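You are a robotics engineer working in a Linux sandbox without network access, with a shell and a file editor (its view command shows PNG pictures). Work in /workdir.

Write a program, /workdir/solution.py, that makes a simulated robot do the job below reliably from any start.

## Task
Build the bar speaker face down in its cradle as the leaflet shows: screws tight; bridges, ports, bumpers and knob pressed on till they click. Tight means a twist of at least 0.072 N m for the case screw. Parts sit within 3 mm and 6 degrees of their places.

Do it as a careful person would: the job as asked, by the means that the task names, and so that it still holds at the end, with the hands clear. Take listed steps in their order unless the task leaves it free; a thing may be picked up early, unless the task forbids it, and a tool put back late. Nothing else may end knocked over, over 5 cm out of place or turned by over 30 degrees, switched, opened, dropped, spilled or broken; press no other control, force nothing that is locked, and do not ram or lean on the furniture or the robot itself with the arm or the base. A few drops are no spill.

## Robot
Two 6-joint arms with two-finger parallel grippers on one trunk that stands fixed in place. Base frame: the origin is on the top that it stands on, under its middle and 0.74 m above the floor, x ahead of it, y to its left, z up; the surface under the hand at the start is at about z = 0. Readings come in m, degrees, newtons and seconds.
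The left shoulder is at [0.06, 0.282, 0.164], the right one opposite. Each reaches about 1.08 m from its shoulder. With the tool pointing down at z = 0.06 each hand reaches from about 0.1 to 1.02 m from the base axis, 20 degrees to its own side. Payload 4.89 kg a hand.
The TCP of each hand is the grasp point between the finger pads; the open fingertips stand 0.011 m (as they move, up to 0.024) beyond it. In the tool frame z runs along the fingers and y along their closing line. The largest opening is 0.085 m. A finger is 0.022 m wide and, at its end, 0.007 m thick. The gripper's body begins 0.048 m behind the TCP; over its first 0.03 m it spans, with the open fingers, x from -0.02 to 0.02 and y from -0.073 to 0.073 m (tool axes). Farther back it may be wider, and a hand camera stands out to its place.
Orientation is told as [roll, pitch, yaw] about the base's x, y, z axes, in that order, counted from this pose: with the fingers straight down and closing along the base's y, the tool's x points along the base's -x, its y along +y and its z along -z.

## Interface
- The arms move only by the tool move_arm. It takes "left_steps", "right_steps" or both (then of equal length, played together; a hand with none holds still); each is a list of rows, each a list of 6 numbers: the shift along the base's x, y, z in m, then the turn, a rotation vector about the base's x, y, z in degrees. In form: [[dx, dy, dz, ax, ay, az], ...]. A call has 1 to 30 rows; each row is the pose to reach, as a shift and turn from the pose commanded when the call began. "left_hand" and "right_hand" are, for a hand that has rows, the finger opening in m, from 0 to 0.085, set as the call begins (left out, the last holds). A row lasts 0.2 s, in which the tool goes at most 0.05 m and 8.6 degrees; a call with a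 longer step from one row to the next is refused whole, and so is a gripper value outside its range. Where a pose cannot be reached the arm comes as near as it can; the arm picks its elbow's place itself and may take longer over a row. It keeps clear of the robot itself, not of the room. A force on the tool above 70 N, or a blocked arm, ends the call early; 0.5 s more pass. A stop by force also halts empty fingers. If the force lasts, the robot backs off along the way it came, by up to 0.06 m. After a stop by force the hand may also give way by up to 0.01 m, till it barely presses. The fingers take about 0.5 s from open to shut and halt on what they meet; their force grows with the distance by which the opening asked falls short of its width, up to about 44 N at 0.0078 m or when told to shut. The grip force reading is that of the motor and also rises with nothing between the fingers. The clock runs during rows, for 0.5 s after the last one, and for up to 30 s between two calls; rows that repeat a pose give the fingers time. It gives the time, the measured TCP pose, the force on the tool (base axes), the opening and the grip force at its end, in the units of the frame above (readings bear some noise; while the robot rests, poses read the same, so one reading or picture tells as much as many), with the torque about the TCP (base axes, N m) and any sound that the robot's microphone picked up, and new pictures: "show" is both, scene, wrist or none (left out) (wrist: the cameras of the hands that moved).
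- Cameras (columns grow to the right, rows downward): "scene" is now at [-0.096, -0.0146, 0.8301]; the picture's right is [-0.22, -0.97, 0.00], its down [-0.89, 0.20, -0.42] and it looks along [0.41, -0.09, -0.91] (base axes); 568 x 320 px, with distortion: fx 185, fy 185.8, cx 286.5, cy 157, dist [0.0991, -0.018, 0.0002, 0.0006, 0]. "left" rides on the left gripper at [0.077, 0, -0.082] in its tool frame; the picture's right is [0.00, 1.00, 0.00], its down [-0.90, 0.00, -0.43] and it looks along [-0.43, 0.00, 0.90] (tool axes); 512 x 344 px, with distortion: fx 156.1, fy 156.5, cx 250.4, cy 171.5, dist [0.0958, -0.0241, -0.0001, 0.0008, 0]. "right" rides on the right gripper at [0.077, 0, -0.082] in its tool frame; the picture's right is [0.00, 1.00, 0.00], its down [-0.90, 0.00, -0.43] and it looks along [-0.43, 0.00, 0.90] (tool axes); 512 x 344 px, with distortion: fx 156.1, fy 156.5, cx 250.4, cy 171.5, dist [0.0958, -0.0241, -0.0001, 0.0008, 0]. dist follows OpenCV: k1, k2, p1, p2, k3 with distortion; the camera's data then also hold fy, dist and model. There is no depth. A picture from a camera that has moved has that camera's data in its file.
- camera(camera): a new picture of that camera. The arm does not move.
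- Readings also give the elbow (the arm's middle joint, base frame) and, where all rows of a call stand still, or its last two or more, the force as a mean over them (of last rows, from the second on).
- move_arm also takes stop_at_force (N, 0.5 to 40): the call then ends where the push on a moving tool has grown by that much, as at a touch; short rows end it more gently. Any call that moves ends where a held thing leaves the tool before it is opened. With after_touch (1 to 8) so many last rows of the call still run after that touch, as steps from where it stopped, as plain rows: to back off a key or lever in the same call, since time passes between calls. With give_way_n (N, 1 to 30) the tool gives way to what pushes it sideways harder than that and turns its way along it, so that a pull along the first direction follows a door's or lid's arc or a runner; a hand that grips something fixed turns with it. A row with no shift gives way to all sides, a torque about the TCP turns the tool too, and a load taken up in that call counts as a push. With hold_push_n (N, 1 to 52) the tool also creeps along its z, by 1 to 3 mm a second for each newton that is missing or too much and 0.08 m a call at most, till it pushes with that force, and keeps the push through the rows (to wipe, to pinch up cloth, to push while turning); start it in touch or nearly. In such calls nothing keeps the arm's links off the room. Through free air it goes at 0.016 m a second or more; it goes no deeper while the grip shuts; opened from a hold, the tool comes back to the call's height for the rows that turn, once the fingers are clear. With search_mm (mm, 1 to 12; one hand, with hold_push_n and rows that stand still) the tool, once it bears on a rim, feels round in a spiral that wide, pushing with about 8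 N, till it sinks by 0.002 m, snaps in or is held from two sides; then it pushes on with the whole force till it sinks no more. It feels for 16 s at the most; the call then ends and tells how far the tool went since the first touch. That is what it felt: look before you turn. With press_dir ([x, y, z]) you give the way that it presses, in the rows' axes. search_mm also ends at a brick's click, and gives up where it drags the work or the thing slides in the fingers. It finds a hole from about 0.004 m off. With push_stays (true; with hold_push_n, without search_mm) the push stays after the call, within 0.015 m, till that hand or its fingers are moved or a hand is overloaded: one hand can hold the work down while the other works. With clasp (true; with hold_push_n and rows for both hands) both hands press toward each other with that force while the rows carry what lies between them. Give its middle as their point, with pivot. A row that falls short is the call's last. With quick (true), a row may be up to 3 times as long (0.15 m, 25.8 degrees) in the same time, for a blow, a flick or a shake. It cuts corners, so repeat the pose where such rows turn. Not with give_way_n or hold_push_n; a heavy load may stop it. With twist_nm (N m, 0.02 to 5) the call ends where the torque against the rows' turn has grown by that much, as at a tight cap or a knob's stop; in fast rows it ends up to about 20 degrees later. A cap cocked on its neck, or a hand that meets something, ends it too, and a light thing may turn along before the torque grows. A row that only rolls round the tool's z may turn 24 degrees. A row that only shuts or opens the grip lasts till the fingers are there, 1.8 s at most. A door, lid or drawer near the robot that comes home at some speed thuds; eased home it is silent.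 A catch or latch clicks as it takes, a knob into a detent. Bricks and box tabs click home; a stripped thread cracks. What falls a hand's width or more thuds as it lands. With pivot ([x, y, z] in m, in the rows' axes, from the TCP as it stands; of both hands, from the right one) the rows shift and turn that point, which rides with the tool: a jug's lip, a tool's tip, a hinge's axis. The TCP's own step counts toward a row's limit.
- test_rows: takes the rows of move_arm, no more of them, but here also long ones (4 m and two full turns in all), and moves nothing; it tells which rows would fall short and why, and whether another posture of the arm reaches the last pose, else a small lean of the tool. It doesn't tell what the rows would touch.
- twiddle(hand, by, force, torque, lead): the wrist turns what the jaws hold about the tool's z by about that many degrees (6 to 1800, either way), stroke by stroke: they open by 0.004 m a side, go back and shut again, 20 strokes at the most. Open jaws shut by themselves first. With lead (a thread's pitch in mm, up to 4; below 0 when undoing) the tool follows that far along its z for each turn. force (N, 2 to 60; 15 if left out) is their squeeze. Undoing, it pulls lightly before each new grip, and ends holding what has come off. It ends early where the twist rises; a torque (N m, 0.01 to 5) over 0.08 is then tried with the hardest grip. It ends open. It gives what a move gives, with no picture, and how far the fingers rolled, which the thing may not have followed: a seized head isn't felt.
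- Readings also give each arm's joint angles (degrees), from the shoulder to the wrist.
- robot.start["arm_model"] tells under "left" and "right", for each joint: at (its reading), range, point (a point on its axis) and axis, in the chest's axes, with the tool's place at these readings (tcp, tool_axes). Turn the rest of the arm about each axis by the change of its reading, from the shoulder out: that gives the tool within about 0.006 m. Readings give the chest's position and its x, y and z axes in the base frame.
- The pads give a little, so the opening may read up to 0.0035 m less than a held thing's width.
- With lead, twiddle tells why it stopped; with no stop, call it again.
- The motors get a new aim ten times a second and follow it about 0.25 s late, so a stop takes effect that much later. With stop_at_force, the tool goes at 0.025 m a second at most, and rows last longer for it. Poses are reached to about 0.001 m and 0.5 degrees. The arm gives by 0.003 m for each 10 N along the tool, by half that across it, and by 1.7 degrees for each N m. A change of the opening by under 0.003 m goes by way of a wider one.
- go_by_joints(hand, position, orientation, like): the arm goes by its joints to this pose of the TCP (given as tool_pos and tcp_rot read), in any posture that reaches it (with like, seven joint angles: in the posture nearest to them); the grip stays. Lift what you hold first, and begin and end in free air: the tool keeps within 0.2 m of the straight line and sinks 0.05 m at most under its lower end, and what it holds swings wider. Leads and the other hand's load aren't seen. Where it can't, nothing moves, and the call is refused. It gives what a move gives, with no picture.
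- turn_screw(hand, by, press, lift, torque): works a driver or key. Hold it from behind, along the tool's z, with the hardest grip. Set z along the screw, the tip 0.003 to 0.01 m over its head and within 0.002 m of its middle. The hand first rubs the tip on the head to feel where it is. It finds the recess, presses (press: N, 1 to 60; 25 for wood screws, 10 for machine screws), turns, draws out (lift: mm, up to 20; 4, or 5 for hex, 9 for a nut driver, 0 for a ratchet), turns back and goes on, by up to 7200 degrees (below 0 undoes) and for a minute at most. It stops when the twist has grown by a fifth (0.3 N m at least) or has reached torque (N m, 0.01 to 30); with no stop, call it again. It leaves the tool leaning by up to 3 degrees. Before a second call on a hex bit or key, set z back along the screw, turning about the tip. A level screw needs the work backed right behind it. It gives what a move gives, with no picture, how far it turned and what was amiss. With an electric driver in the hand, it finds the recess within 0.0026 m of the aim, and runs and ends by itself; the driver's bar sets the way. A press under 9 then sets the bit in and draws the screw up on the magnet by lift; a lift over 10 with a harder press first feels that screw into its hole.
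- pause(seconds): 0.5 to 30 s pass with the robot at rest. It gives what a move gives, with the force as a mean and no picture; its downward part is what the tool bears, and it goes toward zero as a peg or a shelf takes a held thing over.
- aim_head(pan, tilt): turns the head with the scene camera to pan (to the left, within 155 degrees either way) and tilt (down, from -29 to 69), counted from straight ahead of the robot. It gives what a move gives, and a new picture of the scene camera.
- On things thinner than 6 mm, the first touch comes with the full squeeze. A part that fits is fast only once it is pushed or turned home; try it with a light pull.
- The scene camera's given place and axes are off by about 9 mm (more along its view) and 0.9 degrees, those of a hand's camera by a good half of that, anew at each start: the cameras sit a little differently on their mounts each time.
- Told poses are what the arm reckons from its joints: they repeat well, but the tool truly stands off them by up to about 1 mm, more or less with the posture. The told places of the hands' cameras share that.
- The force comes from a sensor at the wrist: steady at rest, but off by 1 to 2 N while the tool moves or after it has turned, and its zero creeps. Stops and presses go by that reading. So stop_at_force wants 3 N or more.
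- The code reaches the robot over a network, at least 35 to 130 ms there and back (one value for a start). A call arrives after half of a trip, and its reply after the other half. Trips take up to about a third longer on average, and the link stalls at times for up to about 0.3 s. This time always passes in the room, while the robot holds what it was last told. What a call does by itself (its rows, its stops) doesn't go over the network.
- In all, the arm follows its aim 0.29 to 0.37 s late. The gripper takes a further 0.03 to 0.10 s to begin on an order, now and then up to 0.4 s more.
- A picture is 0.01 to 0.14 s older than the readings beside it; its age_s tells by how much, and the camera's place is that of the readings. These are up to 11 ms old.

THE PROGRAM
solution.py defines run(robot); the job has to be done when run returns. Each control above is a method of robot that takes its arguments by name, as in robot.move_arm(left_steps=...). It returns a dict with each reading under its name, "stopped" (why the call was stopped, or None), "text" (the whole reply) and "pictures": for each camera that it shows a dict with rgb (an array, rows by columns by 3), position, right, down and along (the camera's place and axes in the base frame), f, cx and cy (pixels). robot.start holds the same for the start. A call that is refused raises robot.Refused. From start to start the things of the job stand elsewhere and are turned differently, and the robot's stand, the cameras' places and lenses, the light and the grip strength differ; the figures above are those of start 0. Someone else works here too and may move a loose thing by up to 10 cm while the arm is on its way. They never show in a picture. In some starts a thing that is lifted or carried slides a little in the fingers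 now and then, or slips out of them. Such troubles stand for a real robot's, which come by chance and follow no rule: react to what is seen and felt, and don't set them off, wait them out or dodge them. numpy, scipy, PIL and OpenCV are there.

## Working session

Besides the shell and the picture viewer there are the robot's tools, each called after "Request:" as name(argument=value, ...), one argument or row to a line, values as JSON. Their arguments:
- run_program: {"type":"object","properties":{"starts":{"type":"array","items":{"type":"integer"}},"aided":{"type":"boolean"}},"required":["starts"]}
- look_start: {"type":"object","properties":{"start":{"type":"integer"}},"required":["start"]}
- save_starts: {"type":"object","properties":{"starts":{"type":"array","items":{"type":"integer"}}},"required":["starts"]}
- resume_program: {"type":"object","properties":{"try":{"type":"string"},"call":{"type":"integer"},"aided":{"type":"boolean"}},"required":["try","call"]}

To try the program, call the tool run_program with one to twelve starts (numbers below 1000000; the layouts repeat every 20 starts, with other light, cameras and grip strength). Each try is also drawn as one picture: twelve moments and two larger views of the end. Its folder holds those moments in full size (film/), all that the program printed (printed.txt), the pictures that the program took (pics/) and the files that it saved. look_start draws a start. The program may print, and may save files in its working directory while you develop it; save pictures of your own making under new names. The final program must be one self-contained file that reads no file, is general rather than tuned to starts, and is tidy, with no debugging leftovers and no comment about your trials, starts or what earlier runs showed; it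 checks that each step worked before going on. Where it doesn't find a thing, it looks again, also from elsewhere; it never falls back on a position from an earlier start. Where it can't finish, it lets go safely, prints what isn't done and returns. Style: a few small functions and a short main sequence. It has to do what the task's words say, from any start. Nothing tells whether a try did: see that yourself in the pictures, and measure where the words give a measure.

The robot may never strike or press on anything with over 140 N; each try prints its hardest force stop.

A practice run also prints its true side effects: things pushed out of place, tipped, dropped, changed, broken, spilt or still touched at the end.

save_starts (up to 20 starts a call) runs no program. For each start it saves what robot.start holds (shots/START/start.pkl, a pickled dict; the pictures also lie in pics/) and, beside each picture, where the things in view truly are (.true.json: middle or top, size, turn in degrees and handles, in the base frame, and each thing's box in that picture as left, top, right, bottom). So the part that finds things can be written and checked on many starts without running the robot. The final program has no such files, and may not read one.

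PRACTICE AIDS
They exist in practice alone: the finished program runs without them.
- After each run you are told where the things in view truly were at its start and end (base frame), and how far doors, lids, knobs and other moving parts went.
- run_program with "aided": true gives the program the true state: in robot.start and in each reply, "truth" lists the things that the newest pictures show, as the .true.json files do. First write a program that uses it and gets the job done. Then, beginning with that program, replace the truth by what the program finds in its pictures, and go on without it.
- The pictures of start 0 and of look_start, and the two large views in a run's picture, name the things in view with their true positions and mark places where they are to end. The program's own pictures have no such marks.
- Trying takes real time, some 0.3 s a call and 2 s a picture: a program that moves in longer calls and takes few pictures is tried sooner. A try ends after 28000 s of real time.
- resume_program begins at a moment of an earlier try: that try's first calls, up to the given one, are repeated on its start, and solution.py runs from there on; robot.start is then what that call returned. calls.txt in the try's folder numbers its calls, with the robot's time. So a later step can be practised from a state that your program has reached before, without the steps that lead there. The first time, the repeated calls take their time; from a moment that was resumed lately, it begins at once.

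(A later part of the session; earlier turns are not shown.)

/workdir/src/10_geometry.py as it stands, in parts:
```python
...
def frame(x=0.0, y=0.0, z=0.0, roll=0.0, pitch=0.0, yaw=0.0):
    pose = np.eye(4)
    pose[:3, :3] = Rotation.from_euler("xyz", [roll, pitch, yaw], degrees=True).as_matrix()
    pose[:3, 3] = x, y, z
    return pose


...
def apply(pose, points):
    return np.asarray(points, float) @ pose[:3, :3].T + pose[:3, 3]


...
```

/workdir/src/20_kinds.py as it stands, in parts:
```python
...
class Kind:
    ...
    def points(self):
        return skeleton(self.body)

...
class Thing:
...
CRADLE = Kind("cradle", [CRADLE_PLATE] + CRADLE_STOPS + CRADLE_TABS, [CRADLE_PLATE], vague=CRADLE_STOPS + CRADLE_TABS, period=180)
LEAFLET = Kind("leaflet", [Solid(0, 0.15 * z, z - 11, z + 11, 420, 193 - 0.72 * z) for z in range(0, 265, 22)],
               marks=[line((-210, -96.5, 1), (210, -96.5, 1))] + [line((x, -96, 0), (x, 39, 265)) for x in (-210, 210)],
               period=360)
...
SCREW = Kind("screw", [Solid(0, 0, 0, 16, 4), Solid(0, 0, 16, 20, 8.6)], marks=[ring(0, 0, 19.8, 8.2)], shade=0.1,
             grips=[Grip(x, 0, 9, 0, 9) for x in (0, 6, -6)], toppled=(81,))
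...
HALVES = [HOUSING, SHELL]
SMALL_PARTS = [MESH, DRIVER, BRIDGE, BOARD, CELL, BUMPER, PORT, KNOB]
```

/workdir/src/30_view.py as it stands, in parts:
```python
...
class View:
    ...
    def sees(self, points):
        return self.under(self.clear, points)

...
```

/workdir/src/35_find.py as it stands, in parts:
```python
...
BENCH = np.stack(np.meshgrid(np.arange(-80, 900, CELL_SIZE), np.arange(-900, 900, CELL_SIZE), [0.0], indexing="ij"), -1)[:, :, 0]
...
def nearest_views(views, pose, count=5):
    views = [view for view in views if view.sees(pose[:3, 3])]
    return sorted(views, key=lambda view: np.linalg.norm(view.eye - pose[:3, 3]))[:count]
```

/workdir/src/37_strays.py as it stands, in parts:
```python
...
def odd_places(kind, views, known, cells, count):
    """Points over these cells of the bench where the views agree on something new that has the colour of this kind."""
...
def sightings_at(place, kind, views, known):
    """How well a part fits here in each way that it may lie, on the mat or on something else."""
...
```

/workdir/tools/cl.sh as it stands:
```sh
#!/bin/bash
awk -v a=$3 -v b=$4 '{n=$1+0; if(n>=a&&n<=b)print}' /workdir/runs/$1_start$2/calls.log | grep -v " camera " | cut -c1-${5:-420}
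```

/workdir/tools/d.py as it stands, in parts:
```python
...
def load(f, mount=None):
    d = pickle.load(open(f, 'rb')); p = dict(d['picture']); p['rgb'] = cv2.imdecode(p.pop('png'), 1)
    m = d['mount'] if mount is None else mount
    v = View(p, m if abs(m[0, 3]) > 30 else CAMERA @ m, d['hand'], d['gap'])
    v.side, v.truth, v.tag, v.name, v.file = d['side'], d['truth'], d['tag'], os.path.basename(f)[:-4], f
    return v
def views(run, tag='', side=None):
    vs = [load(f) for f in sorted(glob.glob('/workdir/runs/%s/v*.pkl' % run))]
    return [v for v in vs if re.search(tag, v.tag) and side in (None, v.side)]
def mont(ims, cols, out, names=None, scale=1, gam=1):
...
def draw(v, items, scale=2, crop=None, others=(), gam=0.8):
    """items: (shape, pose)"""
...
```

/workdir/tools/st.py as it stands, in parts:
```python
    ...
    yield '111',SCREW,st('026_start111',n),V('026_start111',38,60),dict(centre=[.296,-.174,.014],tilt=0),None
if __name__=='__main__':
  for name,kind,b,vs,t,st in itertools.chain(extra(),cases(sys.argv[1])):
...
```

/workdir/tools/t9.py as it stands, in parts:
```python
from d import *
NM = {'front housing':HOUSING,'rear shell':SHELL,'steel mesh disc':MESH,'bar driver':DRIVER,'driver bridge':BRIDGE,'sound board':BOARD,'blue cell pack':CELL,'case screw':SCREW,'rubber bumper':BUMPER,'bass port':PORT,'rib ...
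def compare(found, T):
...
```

```bash
cd /workdir && cut -c1-200 runs/027_start115/log.txt | head -70; grep -vE 'seen|in hand|calibrated' runs/027_start113/log.txt | cut -c1-170 | sed 's/array//g'
```

```text
[36 61s] calibrated right [-1.82  0.1  -4.    0.28  0.25 -0.6  -2.12 -1.9  -0.02] 0.9922118
[91 132s] calibrated left [ 4.34 -1.95 -1.54  0.01 -0.26  0.38 -2.41 -3.16 -0.07] 0.9882526
[112 152s] ===== install front housing
[114 160s] hold front housing [447.  -6.] left cost 4.2 [ -0. -89.] True
[115 160s] seen front housing [ 0.21  0.01 -0.02] sup 0.92 129
[117 162s] seen front housing [ 0.07 -0.34 -0.05] sup 0.88 108
[121 168s] gripped 2.9 26.3
[122 168s] in hand (array([-0.2, -0.2, -0.2,  0. ,  0. ]), 1.0, 54)
[124 171s] TROUBLE the left arm stopped: stopped in row 9 (left hand): the held thing left the tool; the commanded pose is now the measured one
[124 171s] ===== install front housing
[124 171s] LOST front housing [446.98  -5.91] [246.16 -29.39  89.3 ] 0.0
[145 205s] hold front housing [ 371. -320.] right cost 9.8 [-0.  0.] True
[146 205s] seen front housing [ 5.17 -0.16 -0.31] sup 0.42 130
[148 206s] seen front housing [ 0.88  0.16 -0.12] sup 0.33 103
[160 219s] TROUBLE the front housing is not where it was
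[160 219s] ===== install front housing
[161 221s] survey for front housing right 0
[161 221s] survey for front housing right 12
[194 245s] survey for front housing left 12
[234 286s] survey for front housing right 7
[259 320s] survey for front housing left 7
[284 352s] TROUBLE no front housing was found
[284 352s] ===== install front housing
[285 355s] survey for front housing left 0
[285 355s] survey for front housing left 12
[321 381s] survey for front housing right 12
[358 419s] survey for front housing left 7
[389 467s] hold front housing [ 460. -314.] right cost 6.7 [ -0. -12.] True
[390 467s] seen front housing [ 0.92  0.22 -0.08] sup 0.16 129
[402 486s] TROUBLE the front housing is not where it was
[402 486s] ===== install front housing
[403 488s] survey for front housing right 0
[403 488s] survey for front housing right 12
[436 512s] survey for front housing left 12
[476 554s] survey for front housing right 7
[501 588s] survey for front housing left 7
[532 639s] hold front housing [ 461. -315.] right cost 5.8 [ -0. -12.] True
[533 639s] seen front housing [ 1.24 -0.3   0.56] sup 0.14 129
[545 658s] TROUBLE the front housing is not where it was
[545 658s] ===== install front housing
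[546 660s] survey for front housing right 0
[546 660s] survey for front housing right 12
[579 685s] survey for front housing left 12
[619 726s] survey for front housing right 7
[644 760s] survey for front housing left 7
[669 794s] TROUBLE no front housing was found
[669 794s] ===== install front housing
[670 797s] survey for front housing left 0
[670 797s] survey for front housing left 12
[706 824s] survey for front housing right 12
[743 861s] survey for front housing left 7
[768 896s] survey for front housing right 7
[793 928s] TROUBLE no front housing was found
[793 928s] CRASH Traceback (most recent call last):
  File "solution.py", line 1647, in run
    insist(worker, install, STEPS[0])
    ~~~~~~^^^^^^^^^^^^^^^^^^^^^^^^^^^
  File "solution.py", line 1625, in insist
    return _insist(worker, step, seat, *a)
  File "solution.py", line 1549, in insist
    return step(worker, seat)
  File "solution.py", line 1455, in install
    target = bring(worker, seat, host)
  File "solution.py", line 1379, in bring
    if pick_up(worker, worker.find(seat.kind), targets):
                       ~~~~~~~~~~~^^^^^^^^^^^
  File "solution.py", line 1149, in find
    raise Trouble(f"no {kind.name} was found")
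<run_path>.Trouble: no front housing was found

[112 145s] ===== install front housing
[114 153s] hold front housing [441. -30.] left cost 4.3 [ -0. -90.] True
[121 161s] gripped 2.7 17.3
[125 164s] at seat (([-0.3, -0.3, -0.6, -0.2, -0.1]), 0.93, 42) 2.7 -90.0
[127 170s] touch [ 0.43 -0.47 -0.  ] 0
[133 179s] top 0.4 0
[134 180s] ===== drop knob
[136 186s] hold knob [651. 246.] left cost 25.4 [ -0. -78.] False
[143 193s] gripped 25.2 18.7
[149 206s] LOST knob [650.29 246.46] [500.86 103.15 124.1 ] 32.4
[172 234s] TRUE [('ribbed knob', ([458.,  40.,   8.]), 180)]
[172 234s] identify knob [459.  41.   7.] 4 score 0.72 [458.5  40.4   8. ] tilt 180
[175 241s] hold knob [459.  40.] left cost 35.7 [ 60. 120.] False
[181 250s] MET SOMETHING
[206 288s] TRUE [('ribbed knob', ([458.,  40.,   8.]), 180)]
[206 288s] identify knob [459.  39.   7.] 4 score 0.75 [458.6  40.5   8. ] tilt 180
[206 288s] TROUBLE the knob is not where it was
[207 290s] ===== drop port
[209 294s] hold port [254. 374.] left cost 26.1 [20. -2.] False
[216 302s] gripped 20.0 0.0
[217 303s] MISSED
[239 332s] TRUE [('bass port', ([324., 415.,  11.]), 0)]
[239 332s] identify port [325. 416.  18.] 4 score 1.00 [324.7 416.9  18. ] tilt 0
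[239 332s] TROUBLE the port is not where it was
[240 334s] ===== drop bumper
[242 340s] hold bumper [577. 229.] left cost 27.9 [ -0. -89.] False
[249 348s] gripped 20.0 21.6
[255 360s] LOST bumper [575.79 229.96] [471.86 131.05 125.2 ] 25.6
[281 393s] TRUE [('rubber bumper', ([382.,  73.,   6.]), 180)]
[281 393s] identify bumper [382.  74.   8.] 4 score 0.68 [382.4  73.2   3.5] tilt 180
[284 400s] hold bumper [382.  73.] left cost 35.8 [60. 60.] False
[291 408s] gripped 20.0 21.9
[298 418s] set aside [419.8  124.73]
[311 437s] TRUE [('rubber bumper', ([419., 129.,  10.]), 90)]
[311 437s] identify bumper [424. 132.  10.] 4 score 0.80 [420.6 131.3   9.6] tilt 90
[313 442s] hold bumper [416. 124.] left cost 37.4 [60. 60.] False
[320 450s] gripped 19.6 22.0
[327 462s] set aside [422.85 132.66]
[339 477s] TRUE [('rubber bumper', ([423., 132.,   6.]), 0)]
[339 477s] identify bumper [424. 132.  10.] 4 score 0.74 [423.  132.9   8.5] tilt 0
[339 477s] UPRIGHT [423.05 132.94   8.5 ]
[339 477s] ===== drop screw
[363 494s] hold screw [ 175. -365.] right cost 31.4 [45. 30.] False
[370 502s] gripped 8.8 12.5
[375 507s] LOST screw [ 175.58 -365.94] [ 216.7 -212.8  125.2] 15.2
[398 533s] TRUE [('bass port', ([65., 87., 11.]), 0)]
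[398 533s] identify screw [89. 74. 18.] 3 score 0.21 [86.  81.5  4.8] tilt 81
[411 550s] identify screw [ 98. 365.  18.] 4 score 0.30 [ 98.1 364.9  18. ] tilt 0
[424 571s] TRUE [('case screw', ([ 352., -532.,   10.]), 0)]
[424 571s] identify screw [ 350. -515.   18.] 4 score 0.08 [ 353.6 -511.1    4.8] tilt 81
[437 591s] TRUE [('case screw', ([ 190., -203.,    3.]), 81)]
[437 591s] identify screw [ 195. -199.   18.] 4 score 0.49 [ 187.1 -195.6    4.8] tilt 81
[449 608s] identify screw [ 448. -424.   18.] 4 score 0.37 [ 430.6 -424.9    4.8] tilt 81
[478 674s] identify screw [ -45. -433.   18.] 5 score 0.06 [ -51.4 -427.5    4.8] tilt 81
[511 739s] identify screw [  -4. -432.   18.] 3 score 0.24 [  -8.8 -440.9    4.8] tilt 81
[523 757s] identify screw [ 360. -408.   27.] 4 score 0.19 [ 341.9 -422.9    4.8] tilt 81
[538 764s] identify screw [  92. -444.   12.] 2 score 0.11 [  91.3 -427.5    4.8] tilt 81
[552 777s] TROUBLE the right arm stopped: out of reach
[553 778s] ===== drop driver
[555 782s] hold driver [130. 276.] right cost 24.7 [-0. 79.] False
[562 790s] gripped 36.0 20.6
[576 796s] LOST driver [127.3 275.8] [179.3 281.8 125.9] 42.0
[600 829s] TRUE [('bar driver', ([166., 273.,  12.]), 0)]
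[600 829s] identify driver [166. 273.   3.] 4 score 1.20 [166.2 273.1   3. ] tilt 0
[601 832s] UPRIGHT [166.24 273.05   3.  ]
[601 832s] ===== drop cell pack
[607 846s] hold cell pack [410. 447.] left cost 23.0 [ -0. -29.] False
[614 855s] gripped 36.9 21.8
[619 860s] LOST cell pack [410.26 447.57] [394.76 348.25 124.7 ] 43.2
[645 891s] TRUE [('blue cell pack', ([412., 349.,  10.]), 0)]
[645 891s] identify cell pack [413. 350.  10.] 4 score 0.82 [413.1 350.6   9. ] tilt 1
[646 894s] UPRIGHT [413.08 350.6    9.  ]
[646 894s] ===== drop port
[648 900s] hold port [67. 90.] left cost 26.1 [ -18. -110.] False
[655 908s] gripped 24.8 12.8
[660 912s] LOST port [64.48 87.41] [110.96  57.75 125.2 ] 33.2
[680 931s] TRUE [('bass port', ([111.,  59.,  11.]), 0)]
[680 931s] identify port [111.  59.  18.] 3 score 1.12 [111.7  58.2  18. ] tilt 0
[681 933s] UPRIGHT [111.68  58.25  18.  ]
[681 933s] ===== drop bumper
[683 937s] hold bumper [544. 298.] left cost 23.4 [-0. -3.] False
[690 946s] gripped 19.6 22.0
[695 952s] LOST bumper [543.53 298.27] [472.96 212.25 125.4 ] 26.0
[724 985s] TRUE [('rubber bumper', ([523.,  89.,  12.]), 65)]
[724 985s] identify bumper [522.  89.  11.] 5 score 0.96 [523.9  90.6  13.7] tilt 67
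[725 989s] TROUBLE the bumper is out of reach
[726 990s] ===== drop screw
[732 1006s] hold screw [ 219. -516.] right cost 26.2 [ 20. -30.] False
[739 1013s] gripped 8.8 11.9
[744 1018s] LOST screw [ 217.84 -517.24] [ 260.2 -374.   125.7] 15.2
[777 1055s] identify screw [169. 501.  18.] 5 score 0.00 [168.8 500.8  18. ] tilt 0
[789 1072s] identify screw [ 184. -170.   18.] 4 score 0.00 [ 183.8 -171.7   18. ] tilt 0
[801 1089s] TRUE [('bass port', ([324., 416.,  11.]), 0)]
[801 1089s] identify screw [312. 401.  18.] 4 score 0.26 [325.3 393.7   4.8] tilt 81
[815 1113s] identify screw [ 473. -433.   18.] 4 score 0.25 [ 493.3 -434.8    4.8] tilt 81
[831 1142s] identify screw [ 491. -435.   18.] 4 score 0.39 [ 512.1 -437.7    4.8] tilt 81
[844 1161s] identify screw [ 453. -431.   18.] 4 score 0.46 [ 428.7 -427.4    4.8] tilt 81
[853 1174s] TRUE [('case screw', ([ 241., -373.,    3.]), 81)]
[853 1174s] identify screw [ 240. -380.   18.] 3 score 0.35 [ 235.  -374.     4.8] tilt 81
[866 1195s] TRUE [('case screw', ([ 190., -203.,    3.]), 81)]
[866 1195s] identify screw [ 191. -202.   18.] 4 score 0.48 [ 187.1 -195.5    4.8] tilt 81
[875 1206s] identify screw [ 645. -265.   18.] 3 score 0.09 [ 649.1 -261.2    4.8] tilt 81
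[880 1220s] TROUBLE the right arm stopped: out of reach
[881 1221s] ===== drop knob
[885 1232s] TROUBLE the right arm stopped: out of reach
[886 1233s] ===== drop mesh disc
[892 1247s] hold mesh disc [231. 481.] left cost 26.2 [20.  7.] False
[899 1255s] gripped 53.6 11.0
[904 1260s] LOST mesh disc [230.16 480.66] [250.96 376.35 125.3 ] 61.2
[927 1288s] TRUE [('steel mesh disc', ([253., 374.,   3.]), 0)]
[927 1288s] identify mesh disc [253. 376.   3.] 3 score 0.71 [253.3 376.    3. ] tilt 0
[928 1289s] UPRIGHT [253.28 375.97   3.  ]
```

View /workdir/runs/027_start115/film.png

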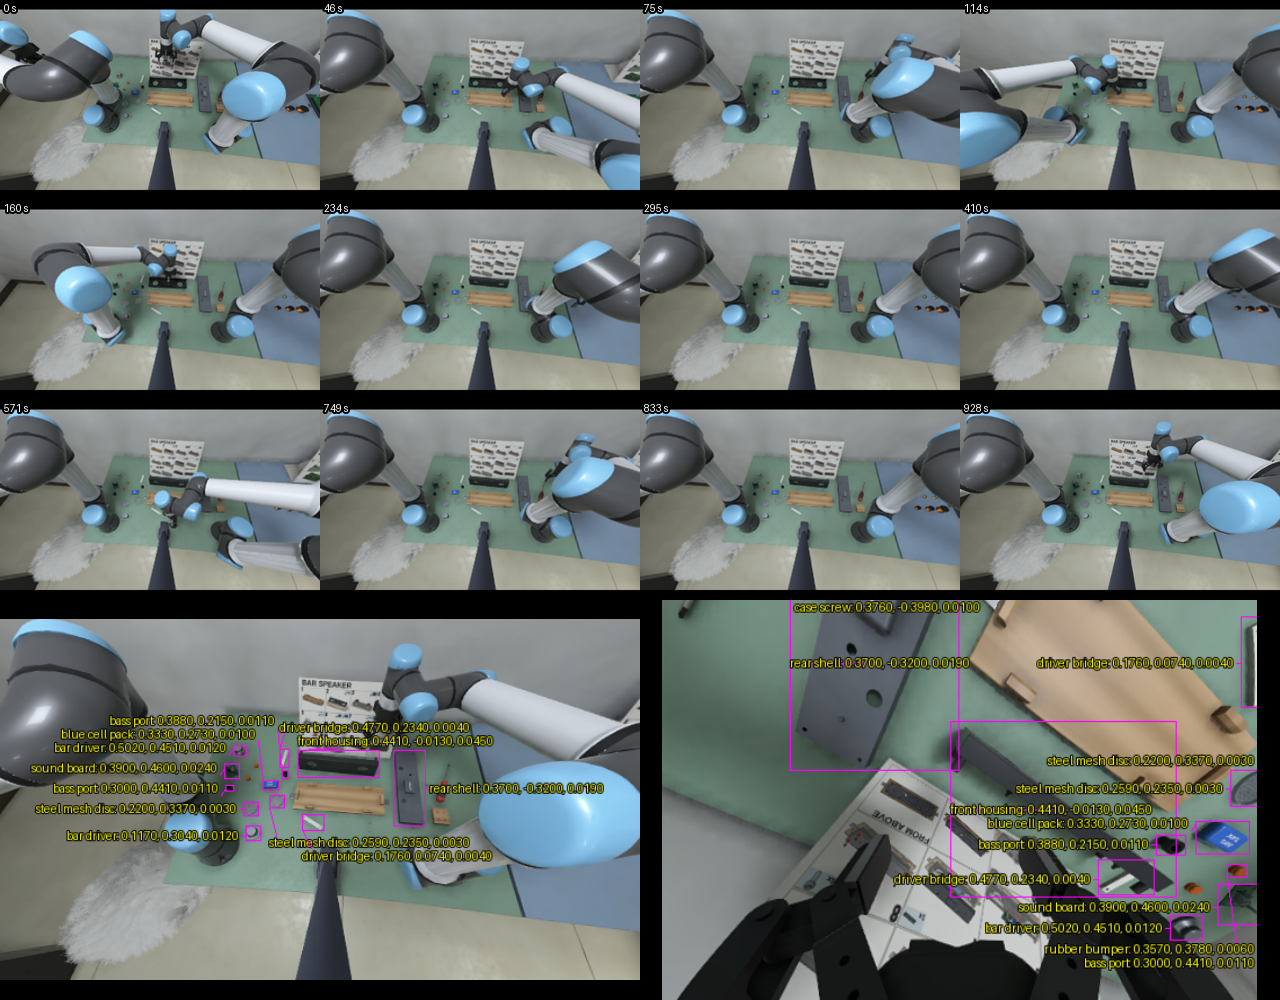

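```bash
cd /workdir && for r in "179 181" "546 552" "876 885"; do tools/cl.sh 027 113 $r 330; echo; done; tools/cl.sh 027 115 121 124 300; tools/cl.sh 027 113 121 124 200
```

```text
179 244.1 l  grip<pick_up {'steps': 2, 'hand': 0.04} [0.4526,0.0543,0.0673]|[0.1,60.0,120.4]|F[8.8,-17.2,5.3]|mean force: [8.63,-17.17,5.06]|M[1.92,1.07,0.11]|gap0.0404|G0.0
180 247.2 l  feel_down<pick_up {'steps': 9, 'stop_at_force': 6} [0.4521,0.0544,0.0498]|[0.1,60.0,120.4]|F[-0.2,-0.2,-0.7]|M[-0.05,-0.07,0.0]|gap0.0404|G0.1|the left forearm leant on something,up to 71 N|hardest press of base,trunk or arm so far: 67 N|stops so far: 1|stopped in row 9 (left hand): the arm was blocked (forearm on s
181 250.4 l  feel_down<pick_up {'steps': 15, 'stop_at_force': 4} [0.451,0.055,0.0497]|[0.1,60.0,120.4]|F[0.5,-0.7,-0.1]|M[0.04,0.03,0.0]|gap0.0404|G0.0|the left forearm leant on something,up to 82 N|hardest press of base,trunk or arm so far: 76 N|stops so far: 2|stopped in row 10 (left hand): the arm was blocked (forearm on some

546 769.6 r test_rows can_follow<travel {'steps': 25} right hand would fall short: row 24,25 (row 24: the arm would meet the robot's body; short by 0.005 m and 0.0 degrees; no clear posture reaches the last pose from here; it does with the tool turned by [-5.0,-9.0,11.0] degrees about the base axes)
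547 769.6 r test_rows can_follow<travel {'steps': 27} right hand would fall short: row 26,27 (row 26: the arm would meet the robot's body; short by 0.005 m and 0.0 degrees; no clear posture reaches the last pose from here; it does with the tool turned by [-5.0,-9.0,11.0] degrees about the base axes)
548 769.6 r test_rows can_follow<travel {'steps': 26} right hand would fall short: row 25,26 (row 25: the arm would meet the robot's body; short by 0.005 m and 0.0 degrees; no clear posture reaches the last pose from here; it does with the tool turned by [-5.0,-9.0,11.0] degrees about the base axes)
549 769.6 r test_rows can_follow<travel {'steps': 29} right hand would fall short: row 28,29 (row 28: the arm would meet the robot's body; short by 0.005 m and 0.0 degrees; no clear posture reaches the last pose from here; it does with the tool turned by [-5.0,-9.0,11.0] degrees about the base axes)
550 769.6 r test_rows can_follow<travel {'steps': 26} right hand would fall short: row 25,26 (row 25: the arm would meet the robot's body; short by 0.005 m and 0.0 degrees; no clear posture reaches the last pose from here; it does with the tool turned by [-5.0,-9.0,11.0] degrees about the base axes)
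551 769.6 r test_rows can_follow<travel {'steps': 15} every row is in reach
552 776.7 r  travel<look_from {'steps': 30, 'hand': 0.085} [0.1142,-0.3135,0.1247]|[0.1,45.0,62.9]|F[0.4,0.1,-1.1]|M[-0.1,0.11,-0.05]|gap0.0853|G0.1|right hand out of reach,approached as far as the arm can: row 29 (row 29: the arm would meet the robot's body; short by 0.005 m and 0.0 degrees)|hardest press of base,trunk or arm s

876 1206.1 r test_rows can_follow<travel {'steps': 16} right hand would fall short: row 13,14,15,16 (row 13: the arm would meet the robot's body; short by 0.038 m and 8.0 degrees; another posture of the arm reaches the last pose)
877 1206.1 r test_rows can_follow<travel {'steps': 28} right hand would fall short: row 28 (row 28: the arm would meet the robot's body; short by 0.04 m and 0.0 degrees; another posture of the arm reaches the last pose)
878 1206.1 r test_rows can_follow<travel {'steps': 20} every row is in reach
879 1213.7 r  travel<look_from {'steps': 30, 'hand': 0.085} [0.2899,-0.0294,0.1254]|[-0.2,33.1,6.3]|F[-0.2,-0.5,-2.0]|M[0.03,0.12,-0.05]|gap0.0848|G0.1|hardest press of base,trunk or arm so far: 76 N|stops so far: 2
880 1220.1 r  travel<look_from {'steps': 30, 'hand': 0.085} [-0.0185,-0.3351,0.1243]|[-0.1,45.0,147.8]|F[-3.4,0.4,-5.4]|M[-0.28,-0.77,0.12]|gap0.0848|G0.0|right hand out of reach,approached as far as the arm can: row 29 (row 29: the arm would meet the robot's body; short by 0.039 m and 0.0 degrees)|hardest press of base,trunk or
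881 1221.0 r  rise<recover {'steps': 1} [-0.0188,-0.335,0.1253]|[0.0,45.0,147.7]|F[-3.6,0.4,-5.2]|M[-0.27,-0.77,0.13]|gap0.0848|G0.1|hardest press of base,trunk or arm so far: 76 N|stops so far: 2
882 1221.0 r test_rows can_follow<travel {'steps': 20} right hand would fall short: row 1,2,3,4,5,6,7,8,9,10,11,12,13,14,15,16,17,18,19,20 (row 1: the arm would meet the robot's body; short by 0.016 m and 7.0 degrees; another posture of the arm reaches the last pose)
883 1221.0 r test_rows can_follow<travel {'steps': 27} every row is in reach
884 1228.8 r  travel<<genexpr> {'steps': 30, 'hand': 0.076} [0.2896,-0.0305,0.1246]|[0.3,53.8,-1.9]|F[-0.4,0.9,-1.5]|M[-0.08,0.14,0.1]|gap0.076|G0.1|hardest press of base,trunk or arm so far: 76 N|stops so far: 2
885 1232.1 r  travel<<genexpr> {'steps': 19, 'hand': 0.076} [0.2897,-0.0301,0.1253]|[-0.3,59.7,-100.1]|F[2.3,-0.4,1.6]|M[-0.17,0.21,0.28]|gap0.076|G0.1|right hand out of reach,approached as far as the arm can: row 13 (row 13: the arm would meet the robot's body; short by 0.0 m and 5.0 degrees)|hardest press of base,trunk or arm 

121 168.4 l  grip<pick_up {'steps': 2, 'hand': 0.0} [0.4016,-0.0063,0.0325]|[0.3,0.0,-89.1]|F[-0.2,0.3,-0.4]|mean force: [-0.31,0.38,-0.31]|M[-0.05,0.06,0.01]|gap0.0029|G26.3
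123 168.4 l test_rows can_follow<travel {'steps': 9} every row is in reach
124 171.4 l  travel<carry {'steps': 9} [0.2449,-0.0291,0.0893]|[0.1,0.0,-89.6]|F[0.0,-0.1,-0.3]|M[0.01,0.01,0.0]|gap0.0|G23.1|stopped in row 9 (left hand): the held thing left the tool; the commanded pose is now the measured one
121 160.9 l  grip<pick_up {'steps': 2, 'hand': 0.0} [0.398,-0.0312,0.0321]|[-0.2,0.0,-90.3]|F[0.0,0.4,0.5]|mean force: [-0.31,0.31,0.4]|M[0.05,-0.08,0.03]|gap0.0027|G17.3
123 160.9 l test_rows can_follow<travel {'steps': 9} every row is in reach
124 163.6 l  travel<carry {'steps': 9} [0.2465,-0.031,0.0894]|[0.1,-0.2,-90.0]|F[0.4,-0.2,-1.2]|M[0.06,0.11,0.0]|gap0.0027|G17.3
```

```bash
cd /workdir/tools && cat > idn.py <<'E'
"""the identify cases"""
from d import *
K={k.name:k for k in [CRADLE,LEAFLET,SCREW]+HALVES+SMALL_PARTS}
def idents(pat,rx=''):
  for d in sorted(glob.glob('/workdir/runs/%s'%pat)):
    for f in sorted(glob.glob(d+'/ident_*.pk'),key=lambda f:int(f.split('_')[-1][:-3])):
        s=pickle.load(open(f,'rb')); name='%s:%s'%(d.split('start')[-1],f.split('_')[-1][:-3])
        if not re.search(rx,name+s['kind']): continue
        vs=[load(d+'/'+n+'.pkl') for n in s['views']]
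        tr=[t for v in vs for t in v.truth if 'centre' in t and s['kind'].split()[-1] in t['name'] and 'driver b' not in t['name'].replace(s['kind'],'') and 'screwdr' not in t['name'] and np.linalg.norm(np.array(t['centre'])*1000-s['place'])<32]
        yield name,K[s['kind']],s['place'],vs,[Thing(K[n],p) for n,p in s['known']],tr[0] if tr else None
def best(kind,place,vs,known):
    cells=np.linalg.norm((BENCH-place)[...,:2],axis=-1)<kind.size/2+20
    spots=[place,*odd_places(kind,vs,known,cells,1)]
    return sorted((s for spot in spots for s in sightings_at(spot,kind,vs,known)),key=lambda s:-s.score),spots
if __name__=='__main__':
    ims=[];lab=[]
    for name,kind,place,vs,known,t in idents(*sys.argv[1:3]):
        ss,spots=best(kind,place,vs,known); s=ss[0]
        for v in (vs*4)[:4]: ims.append(draw(v,[(kind,s.pose)],4,(apply(s.pose,kind.points.mean(0)),22))); lab.append('%s %.2f'%(name,s.score))
    mont(ims,8,'a',lab)
E
python idn.py '027*' ':(437|449|844|853|172|281|339|927)'
```

```text
(no output)
```

View /workdir/v/a.png

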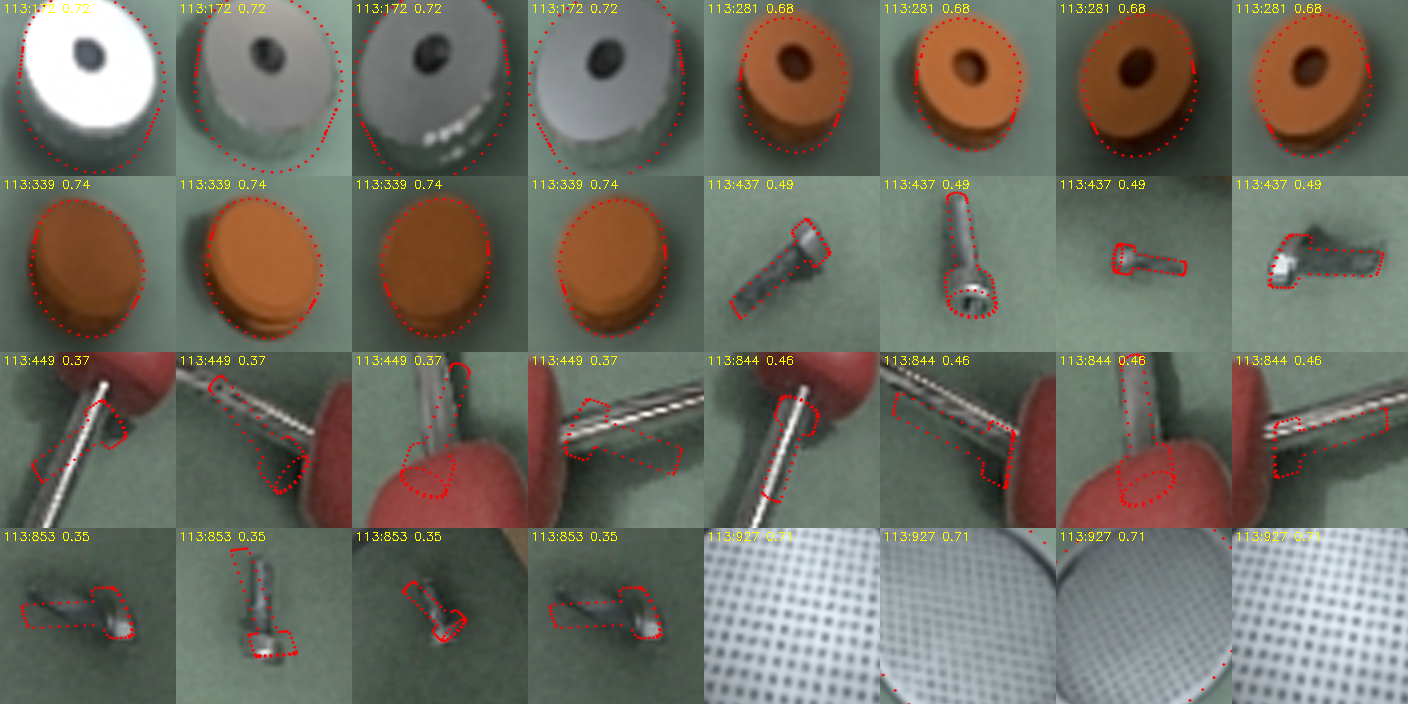

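```bash
cd /workdir/tools && cat > t2.py <<'E'
from idn import *
d='/workdir/runs/027_start113'
s=pickle.load(open(d+'/ident_281.pk','rb')); H=dict(s['known'])['front housing']
c=apply(H,(-50,0,10)); c2=apply(H,(50,0,10))
vs=[v for v in views('027_start113') if int(v.name[1:])>135]
ims=[]
for cc in (c,c2):
    near=[v for v in nearest_views(vs,frame(*cc),30) if v.sees(cc+np.array([[40,0,0],[-40,0,0],[0,40,0],[0,-40,0]])).all()][:3]
    ims+=[draw(v,[],3,(cc,70),gam=0.5) for v in near]
mont(ims,3,'a')
E
python t2.py; grep -h "at seat\|in hand" ../runs/025_start100/log.txt | head -3; grep -m3 -n "travel<carry" ../runs/025_start100/calls.log | cut -c1-200
```

```text
[123 173s] in hand (array([ 0.1, -0.2, -0.1,  0.1, -0. ]), 1.0, 57)
[126 176s] at seat (array([ 0.2, -0.1, -0.3,  0.2,  0. ]), 0.88, 56) 2.7 -90.0
[145 208s] in hand (array([-0.2, -0. ,  0.2, -0.1, -0. ]), 1.0, 33)
125:125 175.7 l  travel<carry {'steps': 9} [0.2463,-0.0805,0.0898]|[-0.2,0.2,-89.9]|F[0.0,0.6,-3.0]|M[-0.08,0.08,0.01]|gap0.0027|G37.2
147:147 212.4 l  travel<carry {'steps': 19} [0.2903,0.0323,0.0813]|[-0.2,0.0,-90.1]|F[-3.1,0.9,-0.3]|M[-0.03,-0.5,0.06]|gap0.0553|G24.7
173:173 258.9 r  travel<carry {'steps': 17} [0.2903,-0.1925,0.0818]|[0.1,0.3,89.8]|F[-0.2,-0.6,-0.1]|M[0.08,-0.03,0.01]|gap0.0545|G24.8
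```

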